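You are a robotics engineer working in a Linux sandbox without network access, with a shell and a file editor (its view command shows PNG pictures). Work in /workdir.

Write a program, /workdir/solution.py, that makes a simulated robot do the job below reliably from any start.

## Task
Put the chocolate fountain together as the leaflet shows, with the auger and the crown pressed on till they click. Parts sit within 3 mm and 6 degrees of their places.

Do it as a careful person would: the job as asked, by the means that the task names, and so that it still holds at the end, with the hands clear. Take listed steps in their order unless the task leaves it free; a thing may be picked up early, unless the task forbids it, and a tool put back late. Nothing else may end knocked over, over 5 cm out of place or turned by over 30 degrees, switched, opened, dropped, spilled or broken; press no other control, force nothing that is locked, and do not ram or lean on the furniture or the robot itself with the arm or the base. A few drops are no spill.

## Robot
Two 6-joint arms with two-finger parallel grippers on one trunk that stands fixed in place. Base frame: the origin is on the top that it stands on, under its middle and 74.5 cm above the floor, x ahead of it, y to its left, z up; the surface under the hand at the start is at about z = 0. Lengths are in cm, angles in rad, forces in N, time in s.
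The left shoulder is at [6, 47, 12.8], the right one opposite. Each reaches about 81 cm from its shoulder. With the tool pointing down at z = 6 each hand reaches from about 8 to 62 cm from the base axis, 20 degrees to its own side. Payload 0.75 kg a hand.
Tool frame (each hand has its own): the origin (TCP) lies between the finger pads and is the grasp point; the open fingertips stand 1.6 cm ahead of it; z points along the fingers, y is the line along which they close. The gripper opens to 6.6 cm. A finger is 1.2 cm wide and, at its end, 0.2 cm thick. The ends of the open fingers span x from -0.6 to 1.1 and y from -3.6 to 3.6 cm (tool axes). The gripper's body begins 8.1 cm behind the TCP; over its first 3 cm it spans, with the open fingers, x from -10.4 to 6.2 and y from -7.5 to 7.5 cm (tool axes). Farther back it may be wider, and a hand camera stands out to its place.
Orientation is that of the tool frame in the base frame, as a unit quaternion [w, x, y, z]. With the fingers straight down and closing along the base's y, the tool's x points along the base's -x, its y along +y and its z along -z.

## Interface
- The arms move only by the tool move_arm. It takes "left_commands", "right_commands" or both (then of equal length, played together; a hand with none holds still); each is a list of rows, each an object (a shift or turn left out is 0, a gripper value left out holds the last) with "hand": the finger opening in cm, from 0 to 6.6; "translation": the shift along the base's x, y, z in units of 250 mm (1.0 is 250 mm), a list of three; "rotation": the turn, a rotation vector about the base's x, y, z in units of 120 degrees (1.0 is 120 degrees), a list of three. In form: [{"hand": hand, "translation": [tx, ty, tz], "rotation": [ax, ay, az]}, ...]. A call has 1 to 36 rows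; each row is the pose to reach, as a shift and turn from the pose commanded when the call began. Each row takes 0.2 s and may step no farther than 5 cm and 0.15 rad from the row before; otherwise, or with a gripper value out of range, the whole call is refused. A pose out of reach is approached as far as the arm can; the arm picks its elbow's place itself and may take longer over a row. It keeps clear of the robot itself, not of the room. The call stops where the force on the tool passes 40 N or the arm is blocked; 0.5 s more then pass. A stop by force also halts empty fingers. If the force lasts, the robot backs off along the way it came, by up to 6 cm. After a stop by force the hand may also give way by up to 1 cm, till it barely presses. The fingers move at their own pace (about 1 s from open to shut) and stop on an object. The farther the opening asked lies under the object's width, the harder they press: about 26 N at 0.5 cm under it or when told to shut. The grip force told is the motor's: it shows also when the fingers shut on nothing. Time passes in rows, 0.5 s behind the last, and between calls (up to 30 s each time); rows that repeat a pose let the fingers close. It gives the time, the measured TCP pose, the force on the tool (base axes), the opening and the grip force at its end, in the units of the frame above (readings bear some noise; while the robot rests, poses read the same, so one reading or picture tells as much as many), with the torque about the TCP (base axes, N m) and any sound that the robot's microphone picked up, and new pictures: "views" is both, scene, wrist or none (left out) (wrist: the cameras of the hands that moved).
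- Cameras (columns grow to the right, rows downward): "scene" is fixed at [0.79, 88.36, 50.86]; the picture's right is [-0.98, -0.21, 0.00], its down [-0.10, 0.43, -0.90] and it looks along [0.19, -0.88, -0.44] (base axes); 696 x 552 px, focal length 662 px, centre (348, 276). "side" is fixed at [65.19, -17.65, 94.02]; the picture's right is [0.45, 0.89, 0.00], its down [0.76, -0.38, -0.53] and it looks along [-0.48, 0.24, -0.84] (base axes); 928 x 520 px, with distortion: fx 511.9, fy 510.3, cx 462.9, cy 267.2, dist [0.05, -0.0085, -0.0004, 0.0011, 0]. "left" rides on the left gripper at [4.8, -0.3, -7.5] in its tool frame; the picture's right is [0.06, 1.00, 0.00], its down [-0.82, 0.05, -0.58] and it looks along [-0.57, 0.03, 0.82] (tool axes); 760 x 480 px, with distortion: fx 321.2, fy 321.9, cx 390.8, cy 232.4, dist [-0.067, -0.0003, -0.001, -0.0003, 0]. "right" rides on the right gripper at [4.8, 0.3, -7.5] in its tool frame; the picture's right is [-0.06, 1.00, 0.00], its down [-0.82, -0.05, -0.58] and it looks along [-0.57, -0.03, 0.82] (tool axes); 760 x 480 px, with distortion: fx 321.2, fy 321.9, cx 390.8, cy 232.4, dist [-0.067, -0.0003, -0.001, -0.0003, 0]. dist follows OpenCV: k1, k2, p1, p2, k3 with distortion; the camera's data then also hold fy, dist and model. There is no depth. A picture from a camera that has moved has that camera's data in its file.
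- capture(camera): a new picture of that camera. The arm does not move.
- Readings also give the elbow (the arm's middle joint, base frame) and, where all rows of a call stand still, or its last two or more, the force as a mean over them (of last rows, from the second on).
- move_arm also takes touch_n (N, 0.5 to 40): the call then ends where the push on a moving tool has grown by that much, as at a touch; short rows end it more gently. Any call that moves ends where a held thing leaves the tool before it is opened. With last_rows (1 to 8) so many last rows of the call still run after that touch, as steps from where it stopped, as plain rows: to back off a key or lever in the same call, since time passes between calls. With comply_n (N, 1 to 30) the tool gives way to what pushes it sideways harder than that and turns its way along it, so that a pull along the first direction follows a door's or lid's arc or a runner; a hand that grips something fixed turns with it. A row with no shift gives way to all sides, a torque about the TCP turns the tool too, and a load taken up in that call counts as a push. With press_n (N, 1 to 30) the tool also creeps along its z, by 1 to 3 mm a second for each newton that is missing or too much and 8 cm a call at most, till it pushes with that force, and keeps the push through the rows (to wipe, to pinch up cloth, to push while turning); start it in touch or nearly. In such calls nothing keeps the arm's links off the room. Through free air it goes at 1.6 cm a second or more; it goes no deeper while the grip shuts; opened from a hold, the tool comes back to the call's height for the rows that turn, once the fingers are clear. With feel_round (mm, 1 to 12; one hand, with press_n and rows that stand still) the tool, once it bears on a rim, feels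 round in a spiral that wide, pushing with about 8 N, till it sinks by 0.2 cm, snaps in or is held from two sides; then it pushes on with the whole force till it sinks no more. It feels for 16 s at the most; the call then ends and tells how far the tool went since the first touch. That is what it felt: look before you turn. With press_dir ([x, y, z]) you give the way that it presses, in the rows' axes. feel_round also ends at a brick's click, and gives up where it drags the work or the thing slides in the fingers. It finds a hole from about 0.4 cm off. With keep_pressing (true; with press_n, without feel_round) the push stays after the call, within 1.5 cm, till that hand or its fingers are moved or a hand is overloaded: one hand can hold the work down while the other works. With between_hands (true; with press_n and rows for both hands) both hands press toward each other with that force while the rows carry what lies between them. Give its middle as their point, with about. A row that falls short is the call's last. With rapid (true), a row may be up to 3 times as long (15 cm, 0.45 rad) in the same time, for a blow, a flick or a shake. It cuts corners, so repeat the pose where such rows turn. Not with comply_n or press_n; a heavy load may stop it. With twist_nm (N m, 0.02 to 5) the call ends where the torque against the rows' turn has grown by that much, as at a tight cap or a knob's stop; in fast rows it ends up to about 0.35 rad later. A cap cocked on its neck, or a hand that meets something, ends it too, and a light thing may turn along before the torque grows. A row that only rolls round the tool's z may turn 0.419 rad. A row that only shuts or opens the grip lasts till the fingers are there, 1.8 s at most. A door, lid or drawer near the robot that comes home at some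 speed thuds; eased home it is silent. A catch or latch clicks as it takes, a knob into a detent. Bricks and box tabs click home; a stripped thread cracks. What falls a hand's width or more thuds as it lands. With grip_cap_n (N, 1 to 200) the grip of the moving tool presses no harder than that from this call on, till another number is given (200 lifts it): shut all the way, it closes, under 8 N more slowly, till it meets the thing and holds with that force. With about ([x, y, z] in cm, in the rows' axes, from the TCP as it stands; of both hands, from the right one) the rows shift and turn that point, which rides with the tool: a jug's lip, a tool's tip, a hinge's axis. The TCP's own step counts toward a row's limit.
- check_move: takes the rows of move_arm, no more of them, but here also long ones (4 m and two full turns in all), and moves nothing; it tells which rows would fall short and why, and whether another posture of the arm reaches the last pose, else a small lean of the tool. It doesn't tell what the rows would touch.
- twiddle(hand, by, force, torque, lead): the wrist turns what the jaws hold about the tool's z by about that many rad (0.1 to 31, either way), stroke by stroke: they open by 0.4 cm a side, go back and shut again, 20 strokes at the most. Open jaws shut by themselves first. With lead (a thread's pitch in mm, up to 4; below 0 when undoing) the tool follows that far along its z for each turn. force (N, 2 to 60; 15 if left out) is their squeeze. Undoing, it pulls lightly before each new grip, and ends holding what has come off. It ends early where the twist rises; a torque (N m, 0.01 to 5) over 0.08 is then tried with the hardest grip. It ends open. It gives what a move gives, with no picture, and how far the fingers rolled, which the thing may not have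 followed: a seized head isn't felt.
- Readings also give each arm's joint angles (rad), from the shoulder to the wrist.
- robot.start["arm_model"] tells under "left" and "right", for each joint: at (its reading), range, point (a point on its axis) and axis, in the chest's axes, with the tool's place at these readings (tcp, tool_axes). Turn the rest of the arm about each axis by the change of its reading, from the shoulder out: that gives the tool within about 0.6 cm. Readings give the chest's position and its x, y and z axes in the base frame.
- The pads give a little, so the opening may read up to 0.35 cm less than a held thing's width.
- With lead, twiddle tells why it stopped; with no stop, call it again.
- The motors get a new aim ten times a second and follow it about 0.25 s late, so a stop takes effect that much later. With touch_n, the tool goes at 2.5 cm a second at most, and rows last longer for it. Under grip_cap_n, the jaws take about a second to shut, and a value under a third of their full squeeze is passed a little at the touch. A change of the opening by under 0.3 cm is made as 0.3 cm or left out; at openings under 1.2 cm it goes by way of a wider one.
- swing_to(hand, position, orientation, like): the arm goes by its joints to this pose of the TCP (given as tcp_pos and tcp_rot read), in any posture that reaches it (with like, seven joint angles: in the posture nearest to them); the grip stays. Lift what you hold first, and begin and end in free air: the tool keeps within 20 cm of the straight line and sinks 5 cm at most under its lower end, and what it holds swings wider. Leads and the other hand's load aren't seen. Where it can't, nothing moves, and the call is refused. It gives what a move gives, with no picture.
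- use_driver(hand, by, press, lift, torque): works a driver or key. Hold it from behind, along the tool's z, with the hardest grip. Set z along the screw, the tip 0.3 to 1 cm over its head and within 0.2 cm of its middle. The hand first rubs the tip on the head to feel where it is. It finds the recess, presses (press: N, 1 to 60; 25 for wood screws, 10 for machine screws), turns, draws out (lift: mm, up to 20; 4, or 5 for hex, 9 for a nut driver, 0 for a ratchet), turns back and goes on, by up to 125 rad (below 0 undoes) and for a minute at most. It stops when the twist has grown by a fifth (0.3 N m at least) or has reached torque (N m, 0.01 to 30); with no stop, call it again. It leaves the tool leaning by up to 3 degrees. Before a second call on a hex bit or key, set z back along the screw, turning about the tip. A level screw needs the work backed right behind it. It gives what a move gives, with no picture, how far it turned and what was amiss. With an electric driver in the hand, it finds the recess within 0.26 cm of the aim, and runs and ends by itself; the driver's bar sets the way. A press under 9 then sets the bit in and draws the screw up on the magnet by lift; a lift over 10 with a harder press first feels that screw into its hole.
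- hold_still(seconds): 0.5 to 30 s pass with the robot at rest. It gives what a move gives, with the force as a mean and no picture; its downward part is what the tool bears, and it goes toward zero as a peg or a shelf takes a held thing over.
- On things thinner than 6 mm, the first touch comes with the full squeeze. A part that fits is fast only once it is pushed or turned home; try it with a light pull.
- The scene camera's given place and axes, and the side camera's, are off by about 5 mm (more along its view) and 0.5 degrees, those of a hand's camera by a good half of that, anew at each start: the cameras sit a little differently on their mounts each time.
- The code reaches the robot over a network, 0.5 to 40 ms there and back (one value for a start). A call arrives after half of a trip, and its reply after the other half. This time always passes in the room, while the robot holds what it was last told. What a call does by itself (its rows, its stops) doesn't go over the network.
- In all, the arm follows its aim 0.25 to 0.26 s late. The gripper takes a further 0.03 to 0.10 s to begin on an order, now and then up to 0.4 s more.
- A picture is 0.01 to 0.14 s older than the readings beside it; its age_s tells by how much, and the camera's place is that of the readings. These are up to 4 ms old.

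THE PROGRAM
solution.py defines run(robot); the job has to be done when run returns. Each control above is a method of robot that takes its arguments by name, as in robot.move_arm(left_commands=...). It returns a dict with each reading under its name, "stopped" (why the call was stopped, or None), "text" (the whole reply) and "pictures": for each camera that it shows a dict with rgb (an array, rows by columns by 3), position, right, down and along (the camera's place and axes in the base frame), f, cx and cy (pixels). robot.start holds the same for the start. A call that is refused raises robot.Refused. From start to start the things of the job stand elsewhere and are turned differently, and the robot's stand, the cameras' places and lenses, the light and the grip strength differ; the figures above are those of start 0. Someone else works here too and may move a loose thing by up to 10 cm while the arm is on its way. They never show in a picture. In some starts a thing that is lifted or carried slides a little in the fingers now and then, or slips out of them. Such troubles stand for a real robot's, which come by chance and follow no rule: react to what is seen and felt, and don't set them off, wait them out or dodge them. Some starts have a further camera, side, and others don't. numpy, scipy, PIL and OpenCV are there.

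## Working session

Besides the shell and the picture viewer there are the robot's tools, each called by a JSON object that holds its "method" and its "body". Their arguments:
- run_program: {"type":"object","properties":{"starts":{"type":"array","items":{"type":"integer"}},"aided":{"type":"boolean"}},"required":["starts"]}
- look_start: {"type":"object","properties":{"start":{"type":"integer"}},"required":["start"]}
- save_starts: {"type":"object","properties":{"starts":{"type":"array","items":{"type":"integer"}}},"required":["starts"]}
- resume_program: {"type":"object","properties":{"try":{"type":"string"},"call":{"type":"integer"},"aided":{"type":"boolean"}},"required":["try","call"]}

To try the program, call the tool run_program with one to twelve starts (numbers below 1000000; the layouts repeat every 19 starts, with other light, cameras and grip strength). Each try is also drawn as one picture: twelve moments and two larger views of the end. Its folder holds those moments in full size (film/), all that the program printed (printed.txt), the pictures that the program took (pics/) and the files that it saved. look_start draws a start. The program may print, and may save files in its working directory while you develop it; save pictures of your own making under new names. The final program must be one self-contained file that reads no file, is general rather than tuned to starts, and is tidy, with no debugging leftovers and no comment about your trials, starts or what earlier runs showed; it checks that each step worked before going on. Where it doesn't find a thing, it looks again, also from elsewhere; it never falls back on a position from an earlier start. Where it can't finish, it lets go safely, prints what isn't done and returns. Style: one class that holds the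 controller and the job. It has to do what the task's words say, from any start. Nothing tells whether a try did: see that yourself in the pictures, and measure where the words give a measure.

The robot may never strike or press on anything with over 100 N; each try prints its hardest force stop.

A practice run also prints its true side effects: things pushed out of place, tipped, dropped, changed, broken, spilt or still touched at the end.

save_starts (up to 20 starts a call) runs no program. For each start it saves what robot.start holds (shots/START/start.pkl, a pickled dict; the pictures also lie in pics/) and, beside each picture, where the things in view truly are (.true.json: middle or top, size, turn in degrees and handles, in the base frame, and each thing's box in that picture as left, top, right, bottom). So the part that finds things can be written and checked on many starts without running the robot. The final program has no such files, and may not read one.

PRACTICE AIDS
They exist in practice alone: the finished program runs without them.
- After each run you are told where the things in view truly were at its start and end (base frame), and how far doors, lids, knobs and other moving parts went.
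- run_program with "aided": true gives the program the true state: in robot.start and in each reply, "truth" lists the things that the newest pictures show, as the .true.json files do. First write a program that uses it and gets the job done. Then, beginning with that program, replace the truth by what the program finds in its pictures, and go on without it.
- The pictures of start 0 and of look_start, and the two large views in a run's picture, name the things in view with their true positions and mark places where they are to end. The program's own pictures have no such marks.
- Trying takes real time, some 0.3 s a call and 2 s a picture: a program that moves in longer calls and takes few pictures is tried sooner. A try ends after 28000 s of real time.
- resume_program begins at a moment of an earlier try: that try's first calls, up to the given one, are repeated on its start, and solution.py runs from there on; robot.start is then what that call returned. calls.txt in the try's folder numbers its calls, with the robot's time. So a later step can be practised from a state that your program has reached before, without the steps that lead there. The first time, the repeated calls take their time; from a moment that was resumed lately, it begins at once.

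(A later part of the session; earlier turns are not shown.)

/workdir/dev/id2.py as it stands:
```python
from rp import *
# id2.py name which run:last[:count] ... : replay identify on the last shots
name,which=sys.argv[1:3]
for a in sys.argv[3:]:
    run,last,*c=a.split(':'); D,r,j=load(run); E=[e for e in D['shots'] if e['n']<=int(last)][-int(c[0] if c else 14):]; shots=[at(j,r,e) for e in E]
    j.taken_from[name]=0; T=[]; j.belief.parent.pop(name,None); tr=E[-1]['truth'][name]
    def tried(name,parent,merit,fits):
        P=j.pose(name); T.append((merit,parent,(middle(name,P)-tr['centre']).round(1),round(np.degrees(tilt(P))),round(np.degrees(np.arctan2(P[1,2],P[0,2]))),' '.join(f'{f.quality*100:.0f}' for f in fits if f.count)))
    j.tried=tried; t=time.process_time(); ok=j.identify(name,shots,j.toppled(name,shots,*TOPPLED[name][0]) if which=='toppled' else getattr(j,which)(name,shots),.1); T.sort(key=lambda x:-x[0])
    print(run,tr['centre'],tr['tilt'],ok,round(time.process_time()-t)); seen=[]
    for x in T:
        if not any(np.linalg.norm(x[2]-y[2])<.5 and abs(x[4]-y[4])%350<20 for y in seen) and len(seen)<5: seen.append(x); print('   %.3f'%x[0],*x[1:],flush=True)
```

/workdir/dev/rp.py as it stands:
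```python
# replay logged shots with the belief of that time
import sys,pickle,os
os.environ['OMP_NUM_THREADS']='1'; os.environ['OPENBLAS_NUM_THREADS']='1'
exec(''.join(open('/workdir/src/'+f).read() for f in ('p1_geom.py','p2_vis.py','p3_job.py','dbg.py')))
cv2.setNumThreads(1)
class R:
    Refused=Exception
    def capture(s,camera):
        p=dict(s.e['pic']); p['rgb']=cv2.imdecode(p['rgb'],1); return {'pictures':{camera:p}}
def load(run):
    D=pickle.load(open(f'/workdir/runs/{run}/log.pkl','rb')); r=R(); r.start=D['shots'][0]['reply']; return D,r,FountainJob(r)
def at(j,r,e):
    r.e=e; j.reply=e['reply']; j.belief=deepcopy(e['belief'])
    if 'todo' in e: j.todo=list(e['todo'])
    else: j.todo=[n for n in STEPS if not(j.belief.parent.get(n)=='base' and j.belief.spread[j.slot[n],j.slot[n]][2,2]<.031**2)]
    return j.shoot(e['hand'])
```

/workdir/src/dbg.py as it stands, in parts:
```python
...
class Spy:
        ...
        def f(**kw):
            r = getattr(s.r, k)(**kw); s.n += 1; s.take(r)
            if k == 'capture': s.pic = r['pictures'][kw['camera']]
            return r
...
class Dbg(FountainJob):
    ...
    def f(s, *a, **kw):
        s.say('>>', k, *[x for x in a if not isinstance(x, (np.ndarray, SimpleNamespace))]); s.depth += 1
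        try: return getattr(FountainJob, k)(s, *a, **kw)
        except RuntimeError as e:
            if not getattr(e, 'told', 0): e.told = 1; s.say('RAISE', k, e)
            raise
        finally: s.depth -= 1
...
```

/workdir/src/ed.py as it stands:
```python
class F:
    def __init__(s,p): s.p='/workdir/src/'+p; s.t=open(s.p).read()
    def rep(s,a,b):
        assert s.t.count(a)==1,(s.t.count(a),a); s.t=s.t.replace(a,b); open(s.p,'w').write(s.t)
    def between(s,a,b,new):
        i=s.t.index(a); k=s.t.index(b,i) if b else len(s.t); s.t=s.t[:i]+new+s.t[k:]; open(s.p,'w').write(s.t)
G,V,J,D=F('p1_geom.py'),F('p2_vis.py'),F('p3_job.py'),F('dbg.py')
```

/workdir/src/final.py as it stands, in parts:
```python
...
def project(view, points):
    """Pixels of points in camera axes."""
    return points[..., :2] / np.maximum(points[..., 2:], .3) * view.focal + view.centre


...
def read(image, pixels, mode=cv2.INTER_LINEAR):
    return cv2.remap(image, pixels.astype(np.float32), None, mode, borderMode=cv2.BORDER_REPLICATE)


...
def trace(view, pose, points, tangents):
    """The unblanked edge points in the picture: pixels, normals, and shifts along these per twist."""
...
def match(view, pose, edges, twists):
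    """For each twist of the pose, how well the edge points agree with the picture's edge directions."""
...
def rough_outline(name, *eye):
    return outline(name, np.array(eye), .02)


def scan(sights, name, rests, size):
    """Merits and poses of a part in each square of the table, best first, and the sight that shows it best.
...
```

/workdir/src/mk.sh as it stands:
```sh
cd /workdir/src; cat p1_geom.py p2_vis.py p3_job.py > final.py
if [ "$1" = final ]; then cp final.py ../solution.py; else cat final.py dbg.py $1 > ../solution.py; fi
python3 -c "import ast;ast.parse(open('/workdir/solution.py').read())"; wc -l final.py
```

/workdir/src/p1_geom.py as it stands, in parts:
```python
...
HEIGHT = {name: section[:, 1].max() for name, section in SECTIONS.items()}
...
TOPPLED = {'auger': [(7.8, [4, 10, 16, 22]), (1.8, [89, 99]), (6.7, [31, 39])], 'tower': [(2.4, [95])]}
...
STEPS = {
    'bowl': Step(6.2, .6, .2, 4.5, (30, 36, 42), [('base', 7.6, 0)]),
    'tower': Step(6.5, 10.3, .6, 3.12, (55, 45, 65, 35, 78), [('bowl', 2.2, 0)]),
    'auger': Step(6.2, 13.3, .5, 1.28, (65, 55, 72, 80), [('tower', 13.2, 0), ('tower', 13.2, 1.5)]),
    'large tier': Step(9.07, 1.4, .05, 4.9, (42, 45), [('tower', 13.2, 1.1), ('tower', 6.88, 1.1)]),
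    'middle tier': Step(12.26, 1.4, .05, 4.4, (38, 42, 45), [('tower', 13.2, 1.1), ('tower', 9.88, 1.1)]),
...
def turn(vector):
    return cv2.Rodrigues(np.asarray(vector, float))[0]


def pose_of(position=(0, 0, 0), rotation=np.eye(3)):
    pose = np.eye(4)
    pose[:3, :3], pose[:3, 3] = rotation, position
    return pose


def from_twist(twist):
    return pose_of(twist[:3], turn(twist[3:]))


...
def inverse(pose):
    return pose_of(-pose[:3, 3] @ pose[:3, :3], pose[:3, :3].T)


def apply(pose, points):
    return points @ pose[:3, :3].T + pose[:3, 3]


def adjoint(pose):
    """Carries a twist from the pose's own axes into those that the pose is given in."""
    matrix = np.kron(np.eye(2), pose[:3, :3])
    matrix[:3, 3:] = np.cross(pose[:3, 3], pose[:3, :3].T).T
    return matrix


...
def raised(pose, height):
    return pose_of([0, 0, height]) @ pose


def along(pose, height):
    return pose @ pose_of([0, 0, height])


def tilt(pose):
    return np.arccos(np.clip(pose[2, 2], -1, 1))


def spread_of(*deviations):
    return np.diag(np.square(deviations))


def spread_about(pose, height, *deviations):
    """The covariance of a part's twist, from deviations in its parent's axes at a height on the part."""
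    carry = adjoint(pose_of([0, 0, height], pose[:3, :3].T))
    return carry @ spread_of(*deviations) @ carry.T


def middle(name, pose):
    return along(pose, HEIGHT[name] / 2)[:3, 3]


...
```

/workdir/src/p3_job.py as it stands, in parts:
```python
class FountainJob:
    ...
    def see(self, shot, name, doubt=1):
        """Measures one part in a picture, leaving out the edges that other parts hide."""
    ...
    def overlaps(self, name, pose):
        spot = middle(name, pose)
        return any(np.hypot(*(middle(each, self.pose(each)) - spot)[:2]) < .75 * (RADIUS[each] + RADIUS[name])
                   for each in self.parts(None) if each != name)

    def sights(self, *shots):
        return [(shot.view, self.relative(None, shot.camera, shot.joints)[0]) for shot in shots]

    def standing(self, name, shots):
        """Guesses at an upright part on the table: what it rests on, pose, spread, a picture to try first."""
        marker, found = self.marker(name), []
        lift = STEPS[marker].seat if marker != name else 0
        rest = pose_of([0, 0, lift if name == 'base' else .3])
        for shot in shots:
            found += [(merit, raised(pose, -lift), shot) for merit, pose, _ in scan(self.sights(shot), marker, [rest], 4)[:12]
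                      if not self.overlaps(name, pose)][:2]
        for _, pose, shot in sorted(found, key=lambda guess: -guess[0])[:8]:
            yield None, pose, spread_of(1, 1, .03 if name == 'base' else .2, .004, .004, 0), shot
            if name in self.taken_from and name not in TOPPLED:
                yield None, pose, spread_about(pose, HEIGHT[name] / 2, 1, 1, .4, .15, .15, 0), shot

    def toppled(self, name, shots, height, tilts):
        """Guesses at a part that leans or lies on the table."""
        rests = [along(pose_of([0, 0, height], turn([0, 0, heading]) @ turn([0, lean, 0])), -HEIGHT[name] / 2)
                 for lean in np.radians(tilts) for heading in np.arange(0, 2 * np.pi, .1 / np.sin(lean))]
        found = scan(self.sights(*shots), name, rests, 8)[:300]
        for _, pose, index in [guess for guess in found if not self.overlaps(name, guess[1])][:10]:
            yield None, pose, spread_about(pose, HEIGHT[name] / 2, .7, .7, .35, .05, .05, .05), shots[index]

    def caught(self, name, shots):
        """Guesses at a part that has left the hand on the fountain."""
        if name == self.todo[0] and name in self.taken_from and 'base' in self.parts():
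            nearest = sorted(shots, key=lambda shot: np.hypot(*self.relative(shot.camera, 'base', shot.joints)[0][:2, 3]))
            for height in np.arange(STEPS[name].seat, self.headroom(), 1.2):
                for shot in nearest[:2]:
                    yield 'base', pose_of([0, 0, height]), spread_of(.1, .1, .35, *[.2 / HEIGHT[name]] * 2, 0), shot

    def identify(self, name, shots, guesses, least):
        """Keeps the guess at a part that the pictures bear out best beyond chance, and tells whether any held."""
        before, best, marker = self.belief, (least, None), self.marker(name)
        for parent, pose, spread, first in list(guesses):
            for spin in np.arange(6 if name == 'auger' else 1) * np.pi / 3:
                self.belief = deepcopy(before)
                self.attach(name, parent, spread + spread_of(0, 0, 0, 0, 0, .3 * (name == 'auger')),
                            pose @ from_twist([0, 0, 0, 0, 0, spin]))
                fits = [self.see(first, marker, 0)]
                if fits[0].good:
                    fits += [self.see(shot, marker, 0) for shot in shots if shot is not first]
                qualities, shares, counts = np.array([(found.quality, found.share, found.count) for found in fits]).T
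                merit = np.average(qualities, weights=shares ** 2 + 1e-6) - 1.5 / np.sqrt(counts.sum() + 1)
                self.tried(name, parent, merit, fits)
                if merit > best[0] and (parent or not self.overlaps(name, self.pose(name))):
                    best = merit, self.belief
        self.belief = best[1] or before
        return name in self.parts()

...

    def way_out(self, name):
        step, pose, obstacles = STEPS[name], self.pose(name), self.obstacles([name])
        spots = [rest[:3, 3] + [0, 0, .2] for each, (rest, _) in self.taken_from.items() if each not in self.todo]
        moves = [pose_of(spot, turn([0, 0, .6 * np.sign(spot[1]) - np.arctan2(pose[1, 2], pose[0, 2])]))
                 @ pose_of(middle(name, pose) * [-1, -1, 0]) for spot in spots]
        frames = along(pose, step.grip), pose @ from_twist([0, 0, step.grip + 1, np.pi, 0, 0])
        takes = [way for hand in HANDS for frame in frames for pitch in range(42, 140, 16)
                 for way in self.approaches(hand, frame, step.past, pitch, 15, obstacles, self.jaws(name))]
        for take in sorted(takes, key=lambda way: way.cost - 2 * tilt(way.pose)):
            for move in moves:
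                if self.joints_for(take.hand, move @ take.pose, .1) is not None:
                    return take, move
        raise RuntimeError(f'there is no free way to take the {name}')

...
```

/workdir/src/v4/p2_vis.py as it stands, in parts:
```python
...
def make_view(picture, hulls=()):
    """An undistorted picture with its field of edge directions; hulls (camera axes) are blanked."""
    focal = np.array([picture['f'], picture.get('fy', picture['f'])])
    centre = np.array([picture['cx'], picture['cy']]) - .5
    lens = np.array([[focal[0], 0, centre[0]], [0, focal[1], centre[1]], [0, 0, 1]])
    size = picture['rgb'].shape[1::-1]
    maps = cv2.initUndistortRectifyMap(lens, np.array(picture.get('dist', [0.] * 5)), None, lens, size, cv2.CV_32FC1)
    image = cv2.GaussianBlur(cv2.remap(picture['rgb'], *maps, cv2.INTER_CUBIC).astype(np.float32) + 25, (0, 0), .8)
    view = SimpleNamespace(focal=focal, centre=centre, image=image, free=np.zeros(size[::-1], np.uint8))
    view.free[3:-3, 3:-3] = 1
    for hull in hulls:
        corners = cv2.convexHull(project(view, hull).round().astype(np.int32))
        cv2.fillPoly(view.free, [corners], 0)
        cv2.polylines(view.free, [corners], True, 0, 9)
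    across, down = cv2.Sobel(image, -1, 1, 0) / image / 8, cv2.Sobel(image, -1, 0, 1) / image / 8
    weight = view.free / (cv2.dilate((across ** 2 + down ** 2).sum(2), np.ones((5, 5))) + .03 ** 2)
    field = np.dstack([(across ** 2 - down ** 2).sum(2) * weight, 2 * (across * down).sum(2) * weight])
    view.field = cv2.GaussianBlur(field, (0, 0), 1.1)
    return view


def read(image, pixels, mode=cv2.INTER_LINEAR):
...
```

View /workdir/v/a.png

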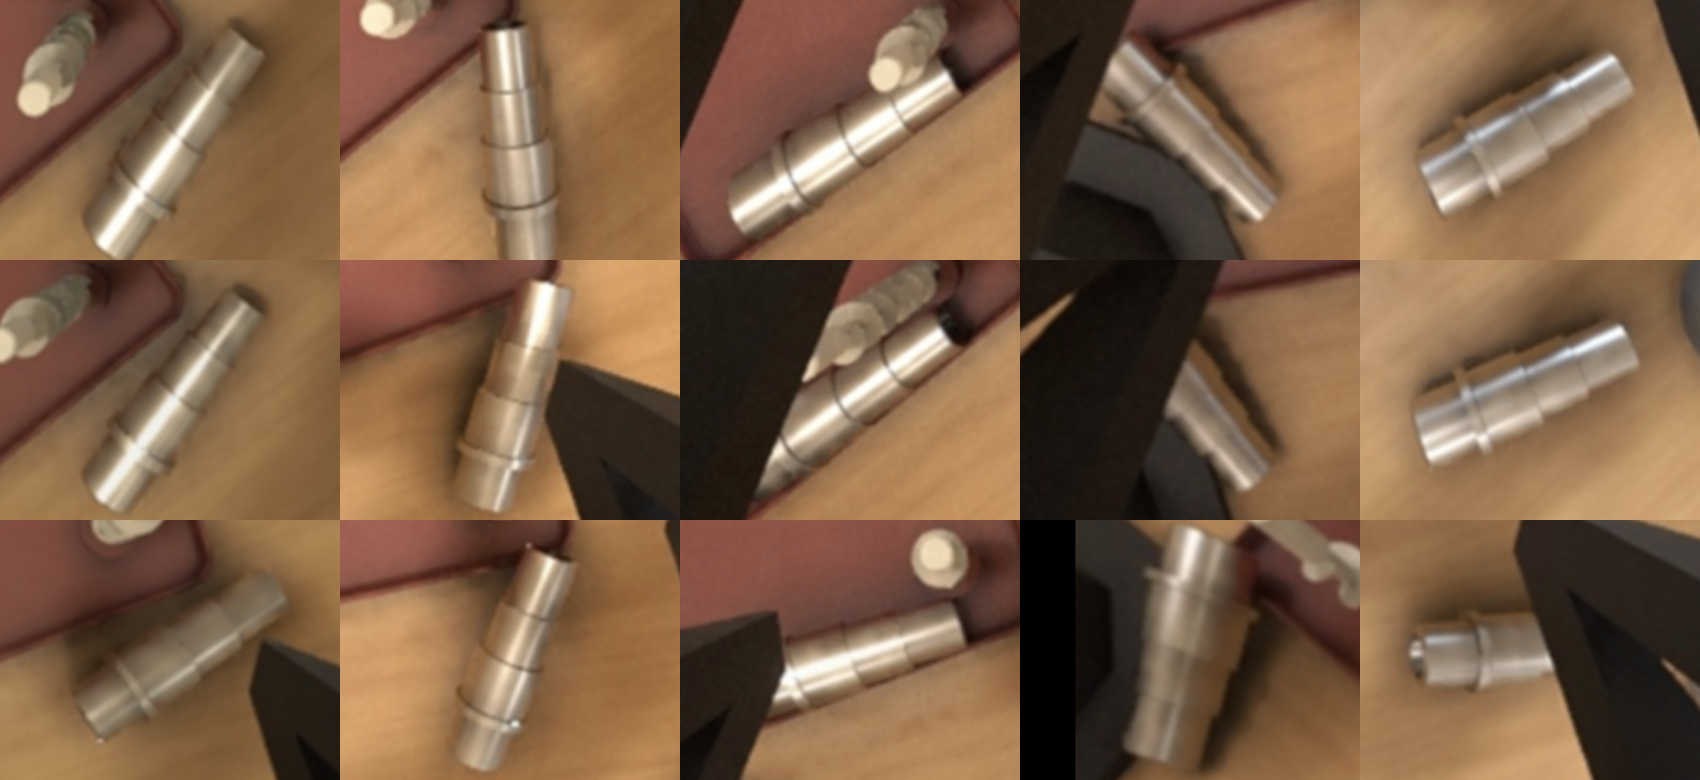

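```bash
cd /workdir/dev; cat > lt2.py <<'E'
from rp import *
name='tower'; H=HEIGHT[name]
def agreement(sights,name,guess,twists,size=8):
    merits,shares=np.zeros((len(sights),len(twists))),1e-6
    for i,(view,table) in enumerate(sights):
        pose=table@guess
        if not (abs(project(view,middle(name,pose))-view.centre)<view.centre).all(): continue
        e=trace(view,pose,*rough_outline(name,*np.round(inverse(pose)[:3,3]*2/size)*size/2))
        if e.share>.3 and e.count>15: merits[i]=match(view,pose,e,twists)*e.share; shares+=e.share
    return merits.sum(0)/shares**.5, shares
def polish(sights,pose):
    rng=np.random.default_rng(0)
    for sc in (1,.7,.5,.3,.15):
        root=adjoint(pose_of([0,0,H/2],pose[:3,:3].T))*[.6,.6,.35,.07,.07,.07]
        tw=rng.normal(size=(200,6))@root.T*sc; tw[0]=0; tw[:,5]=0
        m,sh=agreement(sights,name,pose,tw); pose=pose@from_twist(tw[m.argmax()])
    return m.max(),pose,sh
for a in sys.argv[1:]:
    run,last=a.split(':'); D,r,j=load(run); E=[e for e in D['shots'] if e['n']<=int(last)][-14:]; shots=[at(j,r,e) for e in E]; tr=E[-1]['truth'][name]
    S=j.sights(*shots); t=time.process_time()
    rests=[along(pose_of([0,0,2.4],turn([0,0,h])@turn([0,np.radians(95),0])),-H/2) for h in np.arange(0,6.28,.1)]
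    F=[g for g in scan(S,name,rests,8)[:600] if not j.overlaps(name,g[1])]
    print(run,tr['centre'],tr['tilt'],tr['yaw'],round(time.process_time()-t),'ranks of true',[(k,round(g[0],2)) for k,g in enumerate(F) if np.linalg.norm(middle(name,g[1])-tr['centre'])<1.5][:3],'top',round(F[0][0],2))
    P=sorted([polish(S,g[1]) for g in F[:40]],key=lambda x:-x[0]); seen=[]
    for m,p,sh in P:
        c=middle(name,p)
        if len(seen)<4 and not any(np.linalg.norm(c-middle(name,q))<.6 and p[:3,2]@q[:3,2]>.9 for q in seen):
            seen.append(p); T=[]; j.tried=lambda n,pa,me,fits:T.append((round(me,3),(middle(name,j.pose(name))-tr['centre']).round(1),' '.join(f'{f.quality*100:.0f}' for f in fits if f.count)))
            b=j.belief; first=max(shots,key=lambda s:agreement(j.sights(s),name,p,np.zeros((1,6)))[0][0])
            j.identify(name,shots,[(None,p,spread_about(p,H/2,.1,.1,.1,.01,.01,.01),first)],1); j.belief=b
            print('  %.3f (%.3f)'%(m,m/sh**.5),(c-tr['centre']).round(1),round(np.degrees(tilt(p))),round(np.degrees(np.arctan2(p[1,2],p[0,2]))),*T[0],flush=True)
E
(timeout 560 python3 lt2.py 023_start0:179 023_start7:199 023_start11:183 > /tmp/a.txt 2>&1 & timeout 560 python3 lt2.py 023_start9:116 023_start14:235 > /tmp/b.txt 2>&1; wait); cat /tmp/a.txt /tmp/b.txt | sed 's/np.float64//g' | cut -c1-150
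```

```text
023_start0 [15.2, 18.3, 2.1] 95 12.0 55 ranks of true [(6, (0.29)), (27, (0.24)), (47, (0.22))] top 0.33
  0.409 (0.128) [-0.4 -0.2  0.1] 95 -77 0.092 [-0.4 -0.2  0.1] 24 19 9 4 16 8 8 6 16 20 26 18 21
  0.387 (0.123) [3.4 0.8 0.4] 95 -1 0.006 [3.4 0.8 0.4] 13
  0.378 (0.120) [ 3.4  0.9 -0.2] 100 -2 -0.006 [ 3.4  0.9 -0.2] 14
  0.333 (0.109) [3.1 2.5 0.2] 99 13 0.012 [3.1 2.5 0.2] 15
023_start7 [13.4, 14.8, 2.6] 86 -122.0 54 ranks of true [(0, (0.3)), (2, (0.29)), (3, (0.28))] top 0.3
  0.585 (0.194) [-0.6  0.1  0. ] 87 -32 0.167 [-0.6  0.1  0. ] 30 7 17 19 13 16 20 28 24 24 24
  0.424 (0.132) [ 2.   4.2 -0.6] 82 179 -0.002 [ 2.   4.2 -0.6] 17
  0.372 (0.117) [ 8.4  2.8 -1.6] 96 0 0.009 [ 8.4  2.8 -1.6] 17
  0.369 (0.117) [ 8.4  5.8 -1.5] 98 0 0.021 [ 8.4  5.8 -1.5] 15
023_start11 [6.1, 14.5, 2.1] 95 159.0 52 ranks of true [(3, (0.27)), (5, (0.26)), (7, (0.26))] top 0.33
  0.465 (0.164) [ 0.4  0.2 -0. ] 95 -108 0.124 [0.4 0.2 0. ] 20 21 17 14 18 16 20 9 22 15
  0.373 (0.121) [10.   9.2 -0.2] 83 -179 -0.007 [10.   9.2 -0.2] 12
  0.356 (0.117) [16.5  8.7 -1. ] 93 0 0.054 [16.5  8.7 -0.9] 18 6 3 3 13 12 4 9 11 13
  0.351 (0.114) [6.4 4.2 0.9] 86 176 0.041 [6.4 4.2 0.9] 21 3 1 6 7 12 13 7 -2 12 9 11
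023_start9 [20.7, 31.5, 2.5] 94 4.0 52 ranks of true [(4, (0.26)), (9, (0.25)), (51, (0.19))] top 0.33
  0.357 (0.129) [-4.5  0.9 -0.5] 83 -180 -0.038 [-4.5  0.9 -0.5] 11
  0.347 (0.116) [ 0.7 -9.6 -1.1] 96 -1 0.021 [ 0.7 -9.6 -1.1] 15
  0.338 (0.104) [ -0.1 -46.9  -0.9] 100 -104 0.007 [ -0.1 -46.9  -0.9] 16
  0.331 (0.122) [ 5.   0.8 -0.3] 96 2 0.036 [ 5.   0.8 -0.3] 33 6 7 8 11 3 6 16 4
023_start14 [12.7, 35.6, 2.5] 99 99.0 53 ranks of true [(13, (0.24)), (23, (0.22)), (191, (0.16))] top 0.35
  0.384 (0.134) [ 8.3 -7.  -1.4] 99 -1 0.062 [ 8.3 -7.1 -1.4] 19 1 2 0 9 14 14 12 16 16
  0.381 (0.124) [  8.1 -17.3  -0.7] 101 -3 0.008 [  8.1 -17.3  -0.7] 14
  0.368 (0.120) [  8.2 -11.2  -1.1] 99 -1 0.064 [  8.2 -11.2  -1.1] 19 4 2 -1 9 15 8 15 14 14
  0.361 (0.116) [  7.4 -17.4  -0.9] 100 -2 0.03 [  7.4 -17.4  -0.9] 15
```

```bash
cd /workdir/src; python3 - <<'E'
from ed import *
V.between("def scan(sights",None,'''def agreement(sights, name, guess, twists):
    """For each twist of a guess at a part, its merit in all sights together; also the sight that shows it best.

    A sight is a view with the table's pose in its camera's axes.
    """
    merits, shares = np.zeros((len(sights), len(twists))), 1e-6
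    for index, (view, table) in enumerate(sights):
        pose = table @ guess
        if (abs(project(view, middle(name, pose)) - view.centre) < view.centre).all():
            edges = trace(view, pose, *rough_outline(name, *np.round(inverse(pose)[:3, 3] / 3) * 3))
            if edges.share > .3 and edges.count > 15:
                merits[index] = match(view, pose, edges, twists) * edges.share
                shares += edges.share
    return merits.sum(0) / shares ** .5, merits.argmax(0)


def scan(sights, name, rests, size):
    """Merits and poses of a part in each square of the table, best first; a rest is its pose over the origin."""
    square = size * np.mgrid[-.5:.5:.05, -.5:.5:.05].reshape(2, -1).T
    found = []
    for place in np.mgrid[-4:58:size, -56:58:size, 0:1].reshape(3, -1).T:
        for guess in (pose_of(place) @ rest for rest in rests):
            twists = np.c_[square @ guess[:2, :3], np.zeros((len(square), 3))]
            merits, _ = agreement(sights, name, guess, twists)
            found.append((merits.max(), guess @ from_twist(twists[merits.argmax()])))
    return sorted(found, key=lambda entry: -entry[0])


''') if 0 else None
E
cd ../dev; cat > lt3.py <<'E'
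from rp import *
name=sys.argv[1]; H=HEIGHT[name]
def paleness(sights,pose):
    """ median over the views of how much paler the axis is than what lies beside it"""
    out=[]
    for view,table in sights:
        P=table@pose; px=project(view,apply(P,np.linspace([0,0,.5],[0,0,H-.5],12)))
        ok=read(view.free,px[None],cv2.INTER_NEAREST)[0]>0
        if P[2,3]>5: out.append(np.where(ok,read(view.pale,px[None])[0],np.nan))
    return np.nanmedian(out,0)
import warnings; warnings.simplefilter('ignore')
for a in sys.argv[2:]:
    run,last=a.split(':'); D,r,j=load(run); E=[e for e in D['shots'] if e['n']<=int(last)][-14:]; shots=[at(j,r,e) for e in E]; tr=E[-1]['truth'][name]
    for s in shots:
        g=np.log(s.view.image.min(2)); s.view.pale=cv2.GaussianBlur(g,(0,0),4)-cv2.GaussianBlur(g,(0,0),25)
    S=j.sights(*shots); t=time.process_time()
    f=f'/tmp/scan_{run}_{last}.pkl'
    if os.path.exists(f): F=pickle.load(open(f,'rb'))
    else:
        rests=[along(pose_of([0,0,2.4],turn([0,0,h])@turn([0,np.radians(95),0])),-H/2) for h in np.arange(0,6.28,.1)]
        F=[g for g in scan(S,name,rests,8)[:600] if not j.overlaps(name,g[1])]; pickle.dump(F,open(f,'wb'))
    T=[];X=[]
    for k,g in enumerate(F):
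        p=paleness(S,g[1]); d=np.linalg.norm(middle(name,g[1])-tr['centre']); row=(k,round(float(np.nanpercentile(p,20)),2))
        if d<1.5 : T.append(row)
        elif d>7: X.append(row)
    print(run,'true',T[:4],'false',sorted(X,key=lambda r:-r[1])[:5],flush=True)
E
(timeout 560 python3 lt3.py tower 023_start0:179 023_start7:199 023_start11:183 > /tmp/a.txt 2>&1 & timeout 560 python3 lt3.py tower 023_start9:116 023_start14:235 > /tmp/b.txt 2>&1; wait); cat /tmp/a.txt /tmp/b.txt | sed 's/np.float64//g' | cut -c1-200
```

```text
023_start0 true [(6, 0.41), (27, 0.44), (47, 0.26), (97, -0.11)] false [(351, 0.11), (88, 0.1), (130, 0.1), (192, 0.1), (71, 0.09)]
023_start7 true [(0, 0.17), (2, 0.33), (3, 0.16), (4, 0.3)] false [(187, 0.12), (211, 0.12), (224, 0.11), (125, 0.1), (38, 0.09)]
023_start11 true [(3, 0.2), (5, 0.21), (7, 0.12), (118, 0.19)] false [(29, 0.1), (320, 0.1), (13, 0.09), (293, 0.09), (40, 0.08)]
023_start9 true [(4, 0.19), (9, 0.41), (51, 0.01), (167, 0.08)] false [(184, 0.07), (213, 0.07), (136, 0.05), (243, 0.05), (260, 0.05)]
023_start14 true [(13, 0.17), (23, 0.05), (191, 0.14), (270, -0.03)] false [(208, 0.09), (95, 0.08), (129, 0.08), (162, 0.08), (275, 0.08)]
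```

```bash
cd /workdir/runs/023_start11; awk -F'[][]' '{split($2,a," ")} a[1]>=183&&a[1]<=235&&/tower|grip|>>/' log.txt | sed 's/  */ /g' | cut -c1-150
```

```text
[183 415.5] IDENT tower MISSING [0.011, 0.003, -0.004] ([6.1, 14.5, 2.1], 95) 5.8s
[183 415.5] IDENT tower MISSING [-0.028, -0.029, -0.038] ([6.1, 14.5, 2.1], 95) 0.4s
[183 415.5] IDENT tower [ 8.54 20.88 2.84] tilt [-17.7 -54.2] ERR [0.4 0.14 0.12] true z -1.7 tilt 95 [0.127, 0.123, 0.12] ([6.1, 14.5, 2.1], 95) 82.2
[184 449.8] >> pick tower
[188 466.8] fit l tower q 0.31 sh 1.00 n 302 [ 0.13 -0.03 0.01 -0.19 -0.27 0.02] 
[188 466.8] est tower [ 8.51 20.89 2.77] tilt [-17.6 -54.3] ERR [0.39 0.14 0.08] true z -1.7 tilt 95 
[190 470.7] grip l 4.220000000000001 4.2 0.0
[191 470.7] fit l tower q 0.32 sh 1.00 n 410 [ 0.03 -0.03 0. -0.08 0.07 -0. ] 
[191 470.7] est tower [ 8.51 20.9 2.77] tilt [-17.6 -54.3] ERR [0.39 0.14 0.07] true z -1.7 tilt 95 
[193 472.7] fit l tower q 0.29 sh 0.92 n 461 [-0.05 -0.01 0.01 0.07 0.22 0.01] 
[193 472.7] est tower [ 8.51 20.89 2.79] tilt [-17.6 -54.3] ERR [0.38 0.14 0.07] true z -1.7 tilt 95 
[195 477.7] grip l 1.9200000000000002 3.46 31.7
[195 477.7] >> put_down tower
[200 500.3] >> release tower None
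[201 502.6] grip l 4.62 4.6 0.2
[203 506.3] grip l 6.6 6.6 0.1
[205 520.8] >> pick tower
[207 527.3] fit l tower q 0.35 sh 0.76 n 282 [ 0.33 -0.07 0.08 0.33 -0.1 -0.01] 
[207 527.3] est tower [31.08 24.87 3. ] tilt [47.4 31.9] ERR [ 0.34 -0.26 -0.05] true z -1.3 tilt 95 
[209 531.3] grip l 4.220000000000001 4.2 0.0
[210 531.3] fit l tower q 0.33 sh 1.00 n 469 [-0.01 -0.01 -0.02 0.09 -0.22 0.01] 
[210 531.3] est tower [31.08 24.85 3.01] tilt [47.4 31.8] ERR [ 0.34 -0.28 -0.02] true z -1.3 tilt 95 
[212 533.2] fit l tower q 0.33 sh 1.00 n 525 [-0.03 -0.01 -0.02 0.03 0.05 0.02] 
[212 533.2] est tower [31.08 24.84 3.03] tilt [47.4 31.8] ERR [ 0.34 -0.29 -0. ] true z -1.3 tilt 95 
[214 538.1] grip l 1.9200000000000002 3.04 32.0
[214 538.1] >> carry tower
[216 540.0] fit l tower q 0.32 sh 0.90 n 472 [-0.03 -0.01 -0.08 -0.37 0.38 -0.01] 
[216 540.0] est tower [31.12 24.94 6.02] tilt [47.4 31.8] ERR [ 0.29 -0.3 -0. ] true z 1.8 tilt 94 left
[219 552.2] fit r tower q 0.20 sh 0.77 n 165 [-0.01 0.01 -0.02 0.04 0.09 0. ] 
[220 552.2] fit l tower q 0.29 sh 0.89 n 473 [-0.06 -0. 0.07 -0.12 0.16 0. ] 
[220 552.2] est tower [26.94 4.42 10.93] tilt [ 0.3 -0.3] ERR [ 0.38 -0.21 -0.07] true z 10.9 tilt 0 left
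[220 552.2] >> thread tower ('bowl', 2.2, 0)
[220 552.2] >> line_up tower ('bowl', 2.2, 0)
[223 555.5] fit r tower q 0.22 sh 0.76 n 157 [-0.03 -0.01 -0.04 0.01 -0.04 0. ] 
[224 555.5] fit l tower q 0.29 sh 0.89 n 472 [-0.02 -0.01 0.07 -0.09 0.05 0.01] 
[224 555.5] est tower [27. 4.3 8.77] tilt [0.1 0.1] ERR [ 0.31 -0.19 -0.13] true z 8.8 tilt 1 left
[226 557.3] fit r tower q 0.25 sh 0.77 n 160 [ 0.05 0. 0.03 0.02 -0.29 -0. ] 
[227 557.3] fit l tower q 0.30 sh 0.89 n 472 [-0.05 0. 0.02 -0.05 0.21 0. ] 
[227 557.3] est tower [26.96 4.33 8.84] tilt [0.3 0.2] ERR [ 0.3 -0.15 -0.06] true z 8.9 tilt 1 left
[230 560.0] fit r tower q 0.22 sh 0.75 n 154 [-0. 0. -0. -0.02 -0.32 0. ] 
[231 560.0] fit l tower q 0.30 sh 0.89 n 473 [-0.06 0.01 0.02 -0.02 0.32 0. ] 
[231 560.0] est tower [27.09 4.47 8.81] tilt [ 0.1 -0. ] ERR [ 0.3 -0.13 -0.09] true z 8.9 tilt 0 left
[234 562.6] fit r tower q 0.20 sh 0.77 n 157 [ 0.1 -0.01 -0. -0.07 -0.42 -0. ] 
[235 562.6] fit l tower q 0.29 sh 0.89 n 472 [-0.09 0.02 0.03 0.05 0.44 0. ] 
[235 562.6] est tower [27.09 4.41 8.7 ] tilt [ 0.1 -0.1] ERR [ 0.3 -0.1 -0.1] true z 8.7 tilt 0 left
```

```bash
cd /workdir/src; grep -c "def agreement" p2_vis.py; python3 - <<'E'
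from ed import *
V.rep("""    view.field = cv2.GaussianBlur(field, (0, 0), 1.1)
""","""    view.field = cv2.GaussianBlur(field, (0, 0), 1.1)
    white = np.log(image.min(2))
    view.pale = cv2.blur(white, (13, 13)) - cv2.blur(white, (81, 81))
""")
V.rep('"""An undistorted picture with its field of edge directions; hulls (camera axes) are blanked."""',
      '"""An undistorted picture with its fields of edge directions and paleness; hulls (camera axes) are blanked."""')
V.between("def scan(sights",None,'''def showing(sights, point):
    """The sights that have a point in view. A sight is a view with the table's pose in its camera's axes."""
    return [(view, table) for view, table in sights
            if (abs(project(view, apply(table, point)) - view.centre) < view.centre).all()]


def best_twist(sights, name, guess, twists, grain):
    """The merit and pose of the twist of a guess that agrees best with all sights, and the view that shows it best."""
    merits, shares = np.zeros((len(sights), len(twists))), 1e-6
    for row, (view, table) in zip(merits, sights):
        pose = table @ guess
        edges = trace(view, pose, *rough_outline(name, *np.round(inverse(pose)[:3, 3] / grain) * grain))
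        if edges.share > .3 and edges.count > 15:
            row += match(view, pose, edges, twists) * edges.share
            shares += edges.share
    best = merits.sum(0).argmax()
    return SimpleNamespace(merit=merits[:, best].sum() / shares ** .5, pose=guess @ from_twist(twists[best]),
                           view=sights[merits[:, best].argmax()][0])


def scan(sights, name, rests, size):
    """Guesses at a part in each square of the table, best first; a rest is its pose over the origin."""
    square = size * np.mgrid[-.5:.5:.05, -.5:.5:.05].reshape(2, -1).T
    guesses = []
    for place in np.mgrid[-4:58:size, -56:58:size, 0:1].reshape(3, -1).T:
        there = showing(sights, place)
        for rest in rests if there else []:
            shifts = np.c_[square @ rest[:2, :3], np.zeros((len(square), 3))]
            guesses.append(best_twist(there, name, pose_of(place) @ rest, shifts, size / 2))
    return sorted(guesses, key=lambda guess: -guess.merit)


def polish(sights, name, pose, spread):
    """Moves a pose, by about the covariance spread, to where it agrees best with all sights together."""
    random, root = np.random.default_rng(0), np.linalg.cholesky(spread)
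    for scale in (1, .7, .5, .3, .15):
        twists = np.vstack([np.zeros(6), scale * random.normal(size=(200, 6)) @ root.T])
        pose = best_twist(sights, name, pose, twists, 4).pose
    return pose


def paleness(sights, name, pose):
    """How much paler than their surroundings the sights are along a lying part; 0 or less on bare table."""
    axis, values = apply(pose, np.linspace([0, 0, .5], [0, 0, HEIGHT[name] - .5], 12)), []
    for point in axis:
        spots = [(view, tuple(project(view, apply(table, point)).astype(int)[::-1].clip(0, np.array(view.free.shape) - 1)))
                 for view, table in showing(sights, point)]
        values.append(np.median([view.pale[spot] for view, spot in spots if view.free[spot]] or [0]))
    return (np.clip(np.percentile(values, 20), 0, .25) - .1) * (tilt(pose) > 1)


''')
J.between("    def standing(self","    def caught(self",'''    def standing(self, name, shots):
        """Guesses at an upright part on the table: what it rests on, pose, spread, a view to try first."""
        marker, found = self.marker(name), []
        lift = STEPS[marker].seat if marker != name else 0
        rest = pose_of([0, 0, lift if name == 'base' else .3])
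        for shot in shots:
            found += [guess for guess in scan(self.sights(shot), marker, [rest], 4)[:12]
                      if not self.overlaps(name, guess.pose)][:2]
        for guess in sorted(found, key=lambda guess: -guess.merit)[:8]:
            pose = raised(guess.pose, -lift)
            yield None, pose, spread_of(1, 1, .03 if name == 'base' else .2, .004, .004, 0), guess.view
            if name in self.taken_from and name not in TOPPLED:
                yield None, pose, spread_about(pose, HEIGHT[name] / 2, 1, 1, .4, .15, .15, 0), guess.view

    def toppled(self, name, shots, height, tilts):
        """Guesses at a part that leans or lies on the table."""
        rests = [along(pose_of([0, 0, height], turn([0, 0, heading]) @ turn([0, lean, 0])), -HEIGHT[name] / 2)
                 for lean in np.radians(tilts) for heading in np.arange(0, 2 * np.pi, .1 / np.sin(lean))]
        sights = self.sights(*shots)
        found = [guess for guess in scan(sights, name, rests, 8)[:300] if not self.overlaps(name, guess.pose)]
        for guess in sorted(found, key=lambda guess: -guess.merit - paleness(sights, name, guess.pose))[:10]:
            spread = spread_about(guess.pose, HEIGHT[name] / 2, .7, .7, .35, .05, .05, .05)
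            yield None, guess.pose, spread, guess.view
            yield None, polish(sights, name, guess.pose, spread), spread / 30, guess.view

''')
J.rep("*[.2 / HEIGHT[name]] * 2, 0), shot\n","*[.2 / HEIGHT[name]] * 2, 0), shot.view\n")
J.rep("""                fits = [self.see(first, marker, 0)]
                if fits[0].good:
                    fits += [self.see(shot, marker, 0) for shot in shots if shot is not first]
""","""                fits = [self.see(shot, marker, 0) for shot in shots if shot.view is first]
                if fits[0].good:
                    fits += [self.see(shot, marker, 0) for shot in shots if shot.view is not first]
""")
J.rep("""                self.tried(name""","""                merit += paleness(sights, name, self.pose(name)) / 3
                self.tried(name""")
J.rep("before, best, marker = self.belief, (least, None), self.marker(name)","before, best, marker, sights = self.belief, (least, None), self.marker(name), self.sights(*shots)")
E
cd ../dev; (timeout 570 python3 id2.py tower toppled 023_start0:179 023_start7:199 023_start11:183 > /tmp/a.txt 2>&1 & timeout 570 python3 id2.py tower toppled 023_start9:116 023_start14:235 > /tmp/b.txt 2>&1; wait); cat /tmp/a.txt /tmp/b.txt | cut -c1-130
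```

```text
0
023_start0 [15.2, 18.3, 2.1] 95 True 59
   0.146 None [-0.4 -0.2  0.1] 95 -77 26 19 9 9 16 8 7 8 15 21 23 18 20
   0.108 None [-0.8 -0.5 -0.1] 94 -75 17 18 3 3 16 1 6 6 13 14 18 17 11
   0.024 None [ 3.5 -0.4  0.3] 96 -2 18 3 4 5 10 10 10 16 14 12 11
   0.014 None [ 4.2 -1.4 -0.3] 88 21 17 7 9 7 8 8 11 9 9 8 2
   -0.011 None [3.2 0.1 0.3] 95 6 15
023_start7 [13.4, 14.8, 2.6] 86 True 58
   0.219 None [-0.6  0.1 -0. ] 87 -32 31 7 17 19 14 17 19 28 24 24 24
   0.150 None [-0.9 -0.5  0.2] 90 -25 18 3 11 12 9 11 15 18 17 17 22
   0.098 None [-1.  -1.  -0.5] 94 154 19 2 8 8 5 10 15 15 14 19
   0.089 None [-0.6 -0.4 -0.2] 95 150 19
   0.041 None [-1.4 -0.8 -0.2] 95 -21 18
023_start11 [6.1, 14.5, 2.1] 95 True 57
   0.171 None [0.4 0.2 0.1] 95 -108 21 21 17 14 18 15 20 9 22 15
   0.063 None [-0.3  1.1  0.2] 95 -119 19 5 1 9 5 7 4 7 16 12
   0.044 None [19.4  2.6 -0.9] 96 -3 19 2 7 14 11 15 15 13 16
   0.036 None [ 6.4 18.7  0.2] 90 -179 20 4 4 9 4 10 11 14
   -0.051 None [15.9  7.5  0.3] 95 0 13
023_start9 [20.7, 31.5, 2.5] 94 True 57
   0.142 None [-0.4  0.2 -0.1] 96 -94 19 11 6 11 4 14 16 17 16 21
   0.094 None [ 0.2  0.2 -0.1] 95 -94 18 11 1 10 4 12 18 16 12 17
   0.028 None [ 0.9 -9.7 -0.2] 98 -1 17 3 7 8 9 9 16 11 8 11
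   -0.021 None [5.1 0.8 0. ] 95 3 13
   -0.029 None [ 4.3 -9.4 -1. ] 90 -2 13
023_start14 [12.7, 35.6, 2.5] 99 False 56
   0.078 None [-0.  -0.2  0.2] 96 -159 16
   0.033 None [ 0.1 -0.8 -0.1] 95 -164 13
   0.014 None [ 13.3 -56.   -0.1] 95 -3 16
   -0.018 None [  7.5 -17.   -1.6] 94 -7 14
   -0.026 None [  7.7 -17.2  -0.1] 95 -3 12
```

```bash
cd /workdir/src; python3 - <<'E'
from ed import *
J.rep('''    def way_out(self, name):
''','''    def way_out(self, name):
        """Any free way to take a lying part, and the move that carries it to a free spot."""
''')
E
sh mk.sh "x_drop.py x_cfg.py"; cat x_cfg.py
```

```text
1169 final.py
DROPS, SEED, SPIN, OFF = {'tower': 2, 'small tier': 1, 'crown': 3}, 0, .04, 0
```

{"method": "run_program", "body": {"starts": [0,7,9,14,5], "aided": true}}

```text
start 0: the program ran to its end; ended at 1455 s after 708 calls; force stops 0; side effects: none; picture: runs/024_start0/film.png
truly, at the start (base frame, cm): chocolate fountain base middle [33.7, 2.5, 3.8], turned -9.0 degrees; fountain bowl middle [32.4, 31.4, 2.1], turned -13.0 degrees; fountain tower middle [13.1, 28.5, 6.6], turned 48.0 degrees; large tier middle [38.4, -15.9, 1.7], turned -92.0 degrees; middle tier middle [25.3, -25.5, 1.7], turned -92.0 degrees; small tier middle [25.0, -14.0, 1.7], turned -92.0 degrees; auger middle [23.5, 19.5, 8.0], turned -90.0 degrees; fountain crown middle [39.5, -27.8, 1.8], turned 17.0 degrees; parts tray middle [32.3, -20.2, 0.8], turned -92.0 degrees; parts tray middle [32.0, 26.5, 0.8], turned -90.0 degrees; leaflet middle [57.5, 3.0, 13.3], turned -90.0 degrees
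truly, at the end (base frame, cm): chocolate fountain base middle [33.7, 2.5, 3.8], turned -9.0 degrees; fountain bowl middle [33.7, 2.5, 7.9], turned -29.0 degrees; fountain tower middle [33.8, 2.5, 13.1], turned 0.0 degrees; large tier middle [33.8, 2.6, 10.3], turned -61.0 degrees; middle tier middle [33.8, 2.5, 13.5], turned -58.0 degrees; small tier middle [33.7, 2.5, 16.5], turned -109.0 degrees; auger middle [33.7, 2.5, 13.8], turned -92.0 degrees; fountain crown middle [33.8, 2.5, 20.3], turned -1.0 degrees; parts tray middle [32.1, 26.5, 0.8], turned -90.0 degrees; parts tray middle [32.4, -20.1, 0.8], turned -92.0 degrees
recovered tower 1
Setback: the large tier has moved
recovered crown 1
recovered crown 2
The fountain is put together.
calls 708 pics 266 time 1454.8 cpu 177

start 7: the program ran to its end; ended at 1947 s after 946 calls; force stops 0; side effects: none; picture: runs/024_start7/film.png
truly, at the start (base frame, cm): chocolate fountain base middle [33.2, -2.3, 3.8], turned 76.0 degrees; fountain bowl middle [36.0, 23.5, 2.1], turned -90.0 degrees; fountain tower middle [7.7, 24.2, 6.6], turned 85.0 degrees; large tier middle [36.9, -20.9, 1.7], turned -87.0 degrees; middle tier middle [24.6, -31.5, 1.7], turned -87.0 degrees; small tier middle [23.4, -20.0, 1.7], turned -87.0 degrees; auger middle [23.5, 14.5, 8.0], turned -90.0 degrees; fountain crown middle [37.9, -32.4, 1.8], turned -87.0 degrees; parts tray middle [32.0, 21.5, 0.8], turned -90.0 degrees; parts tray middle [31.1, -25.7, 0.8], turned -87.0 degrees; leaflet middle [60.9, -10.0, 13.3], turned -85.0 degrees
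truly, at the end (base frame, cm): chocolate fountain base middle [33.2, -2.3, 3.8], turned 76.0 degrees; fountain bowl middle [33.2, -2.3, 7.9], turned -106.0 degrees; fountain tower middle [33.2, -2.2, 13.1], turned 99.0 degrees; large tier middle [33.2, -2.2, 10.3], turned -70.0 degrees; middle tier middle [33.2, -2.2, 13.5], turned -78.0 degrees; small tier middle [33.1, -2.2, 16.5], turned -97.0 degrees; auger middle [33.2, -2.3, 13.8], turned -90.0 degrees; fountain crown middle [35.9, -31.9, 2.7], turned -97.0 degrees; parts tray middle [31.1, -25.7, 0.8], turned -87.0 degrees; parts tray middle [32.0, 21.4, 0.8], turned -90.0 degrees
recovered tower 1
Setback: the auger did not click home
Setback: the crown is not seen where it should be
Setback: the crown is not seen where it should be
Setback: not found: crown
Setback: the crown is not seen where it should be
Setback: the crown is not seen where it should be
Not done: crown
calls 946 pics 380 time 1947.0 cpu 234

start 9: the program ran to its end; ended at 2146 s after 909 calls; force stops 0; side effects: none; picture: runs/024_start9/film.png
truly, at the start (base frame, cm): chocolate fountain base middle [32.4, 8.6, 3.8], turned 18.0 degrees; fountain bowl middle [35.8, 36.3, 2.1], turned 108.0 degrees; fountain tower middle [21.6, 41.2, 7.0], turned -78.0 degrees; large tier middle [38.0, -11.0, 1.7], turned -90.0 degrees; middle tier middle [25.2, -21.0, 1.7], turned -90.0 degrees; small tier middle [22.6, -9.4, 1.7], turned 22.0 degrees; auger middle [23.5, 24.5, 8.0], turned -90.0 degrees; fountain crown middle [40.6, -24.0, 1.8], turned 87.0 degrees; parts tray middle [32.0, 31.5, 0.8], turned -90.0 degrees; parts tray middle [32.0, -15.5, 0.8], turned -90.0 degrees
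truly, at the end (base frame, cm): chocolate fountain base middle [32.4, 8.6, 3.8], turned 18.0 degrees; fountain bowl middle [32.4, 8.6, 7.9], turned 77.0 degrees; fountain tower middle [32.4, 8.6, 13.1], turned 6.0 degrees; large tier middle [32.4, 8.7, 10.3], turned -82.0 degrees; middle tier middle [32.4, 8.7, 13.5], turned -91.0 degrees; small tier middle [32.5, 8.6, 16.5], turned 7.0 degrees; auger middle [32.4, 8.6, 13.8], turned -94.0 degrees; fountain crown middle [41.4, -18.1, 2.7], turned -42.0 degrees; parts tray middle [32.3, 31.4, 0.8], turned -89.0 degrees; parts tray middle [31.9, -15.5, 0.8], turned -90.0 degrees
recovered tower 1
Setback: the tower is not seen where it should be
Setback: the auger is not seen where it should be
Setback: the crown is not seen where it should be
Setback: the crown is not seen where it should be
Setback: the crown is not seen where it should be
Setback: the crown is not seen where it should be
Setback: the crown is not seen where it should be
Not done: crown
calls 909 pics 351 time 2145.8 cpu 391

start 14: the program ran to its end; ended at 1549 s after 567 calls; force stops 0; side effects: fountain tower is still touched; picture: runs/024_start14/film.png
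truly, at the start (base frame, cm): chocolate fountain base middle [31.1, 3.1, 3.8], turned -143.0 degrees; fountain bowl middle [34.8, 29.1, 2.1], turned -92.0 degrees; fountain tower middle [19.9, 37.1, 7.0], turned 113.0 degrees; large tier middle [38.2, -16.2, 1.7], turned -89.0 degrees; middle tier middle [25.6, -26.5, 1.7], turned -89.0 degrees; small tier middle [24.6, -15.0, 1.7], turned -89.0 degrees; auger middle [22.0, 20.5, 8.0], turned -92.0 degrees; fountain crown middle [41.6, -28.8, 1.8], turned -110.0 degrees; parts tray middle [30.7, 27.2, 0.8], turned -92.0 degrees; parts tray middle [32.3, -20.9, 0.8], turned -89.0 degrees; leaflet middle [57.5, 1.7, 13.3], turned -90.0 degrees
truly, at the end (base frame, cm): chocolate fountain base middle [31.1, 3.1, 3.8], turned -143.0 degrees; fountain bowl middle [31.2, 3.1, 7.9], turned -109.0 degrees; fountain tower middle [17.5, 38.7, 6.9], turned 113.0 degrees; large tier middle [38.2, -16.2, 1.7], turned -89.0 degrees; middle tier middle [25.6, -26.5, 1.7], turned -89.0 degrees; small tier middle [24.6, -15.0, 1.7], turned -89.0 degrees; auger middle [22.1, 20.4, 8.0], turned -92.0 degrees; fountain crown middle [41.6, -28.8, 1.8], turned -110.0 degrees; parts tray middle [30.8, 27.1, 0.8], turned -92.0 degrees; parts tray middle [32.3, -20.9, 0.8], turned -89.0 degrees
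Setback: not found: tower
Setback: not found: tower
Setback: not found: tower
Setback: not found: tower
Setback: not found: tower
Not done: tower, auger, large tier, middle tier, small tier, crown
calls 567 pics 241 time 1548.5 cpu 912

start 5: the program ran to its end; ended at 2018 s after 900 calls; force stops 0; side effects: none; picture: runs/024_start5/film.png
truly, at the start (base frame, cm): chocolate fountain base middle [33.8, 4.5, 3.8], turned 86.0 degrees; fountain bowl middle [36.0, 28.5, 2.1], turned -90.0 degrees; fountain tower middle [12.4, 30.0, 6.6], turned 60.0 degrees; large tier middle [37.5, -13.4, 1.7], turned -88.0 degrees; middle tier middle [25.1, -24.0, 1.7], turned -88.0 degrees; small tier middle [23.9, -12.5, 1.7], turned -88.0 degrees; auger middle [23.5, 19.5, 8.0], turned -90.0 degrees; fountain crown middle [34.4, -27.4, 1.8], turned -1.0 degrees; parts tray middle [31.7, -18.2, 0.8], turned -88.0 degrees; leaflet middle [57.5, 3.0, 13.3], turned -90.0 degrees; parts tray middle [32.0, 26.5, 0.8], turned -90.0 degrees
truly, at the end (base frame, cm): 
recovered tower 1
recovered crown 1
Setback: the crown is not seen where it should be
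Setback: the crown is not seen where it should be
Setback: the crown is not seen where it should be
Setback: the crown is not seen where it should be
Setback: the crown is not seen where it should be
Not done: crown
calls 900 pics 359 time 2018.3 cpu 345
```

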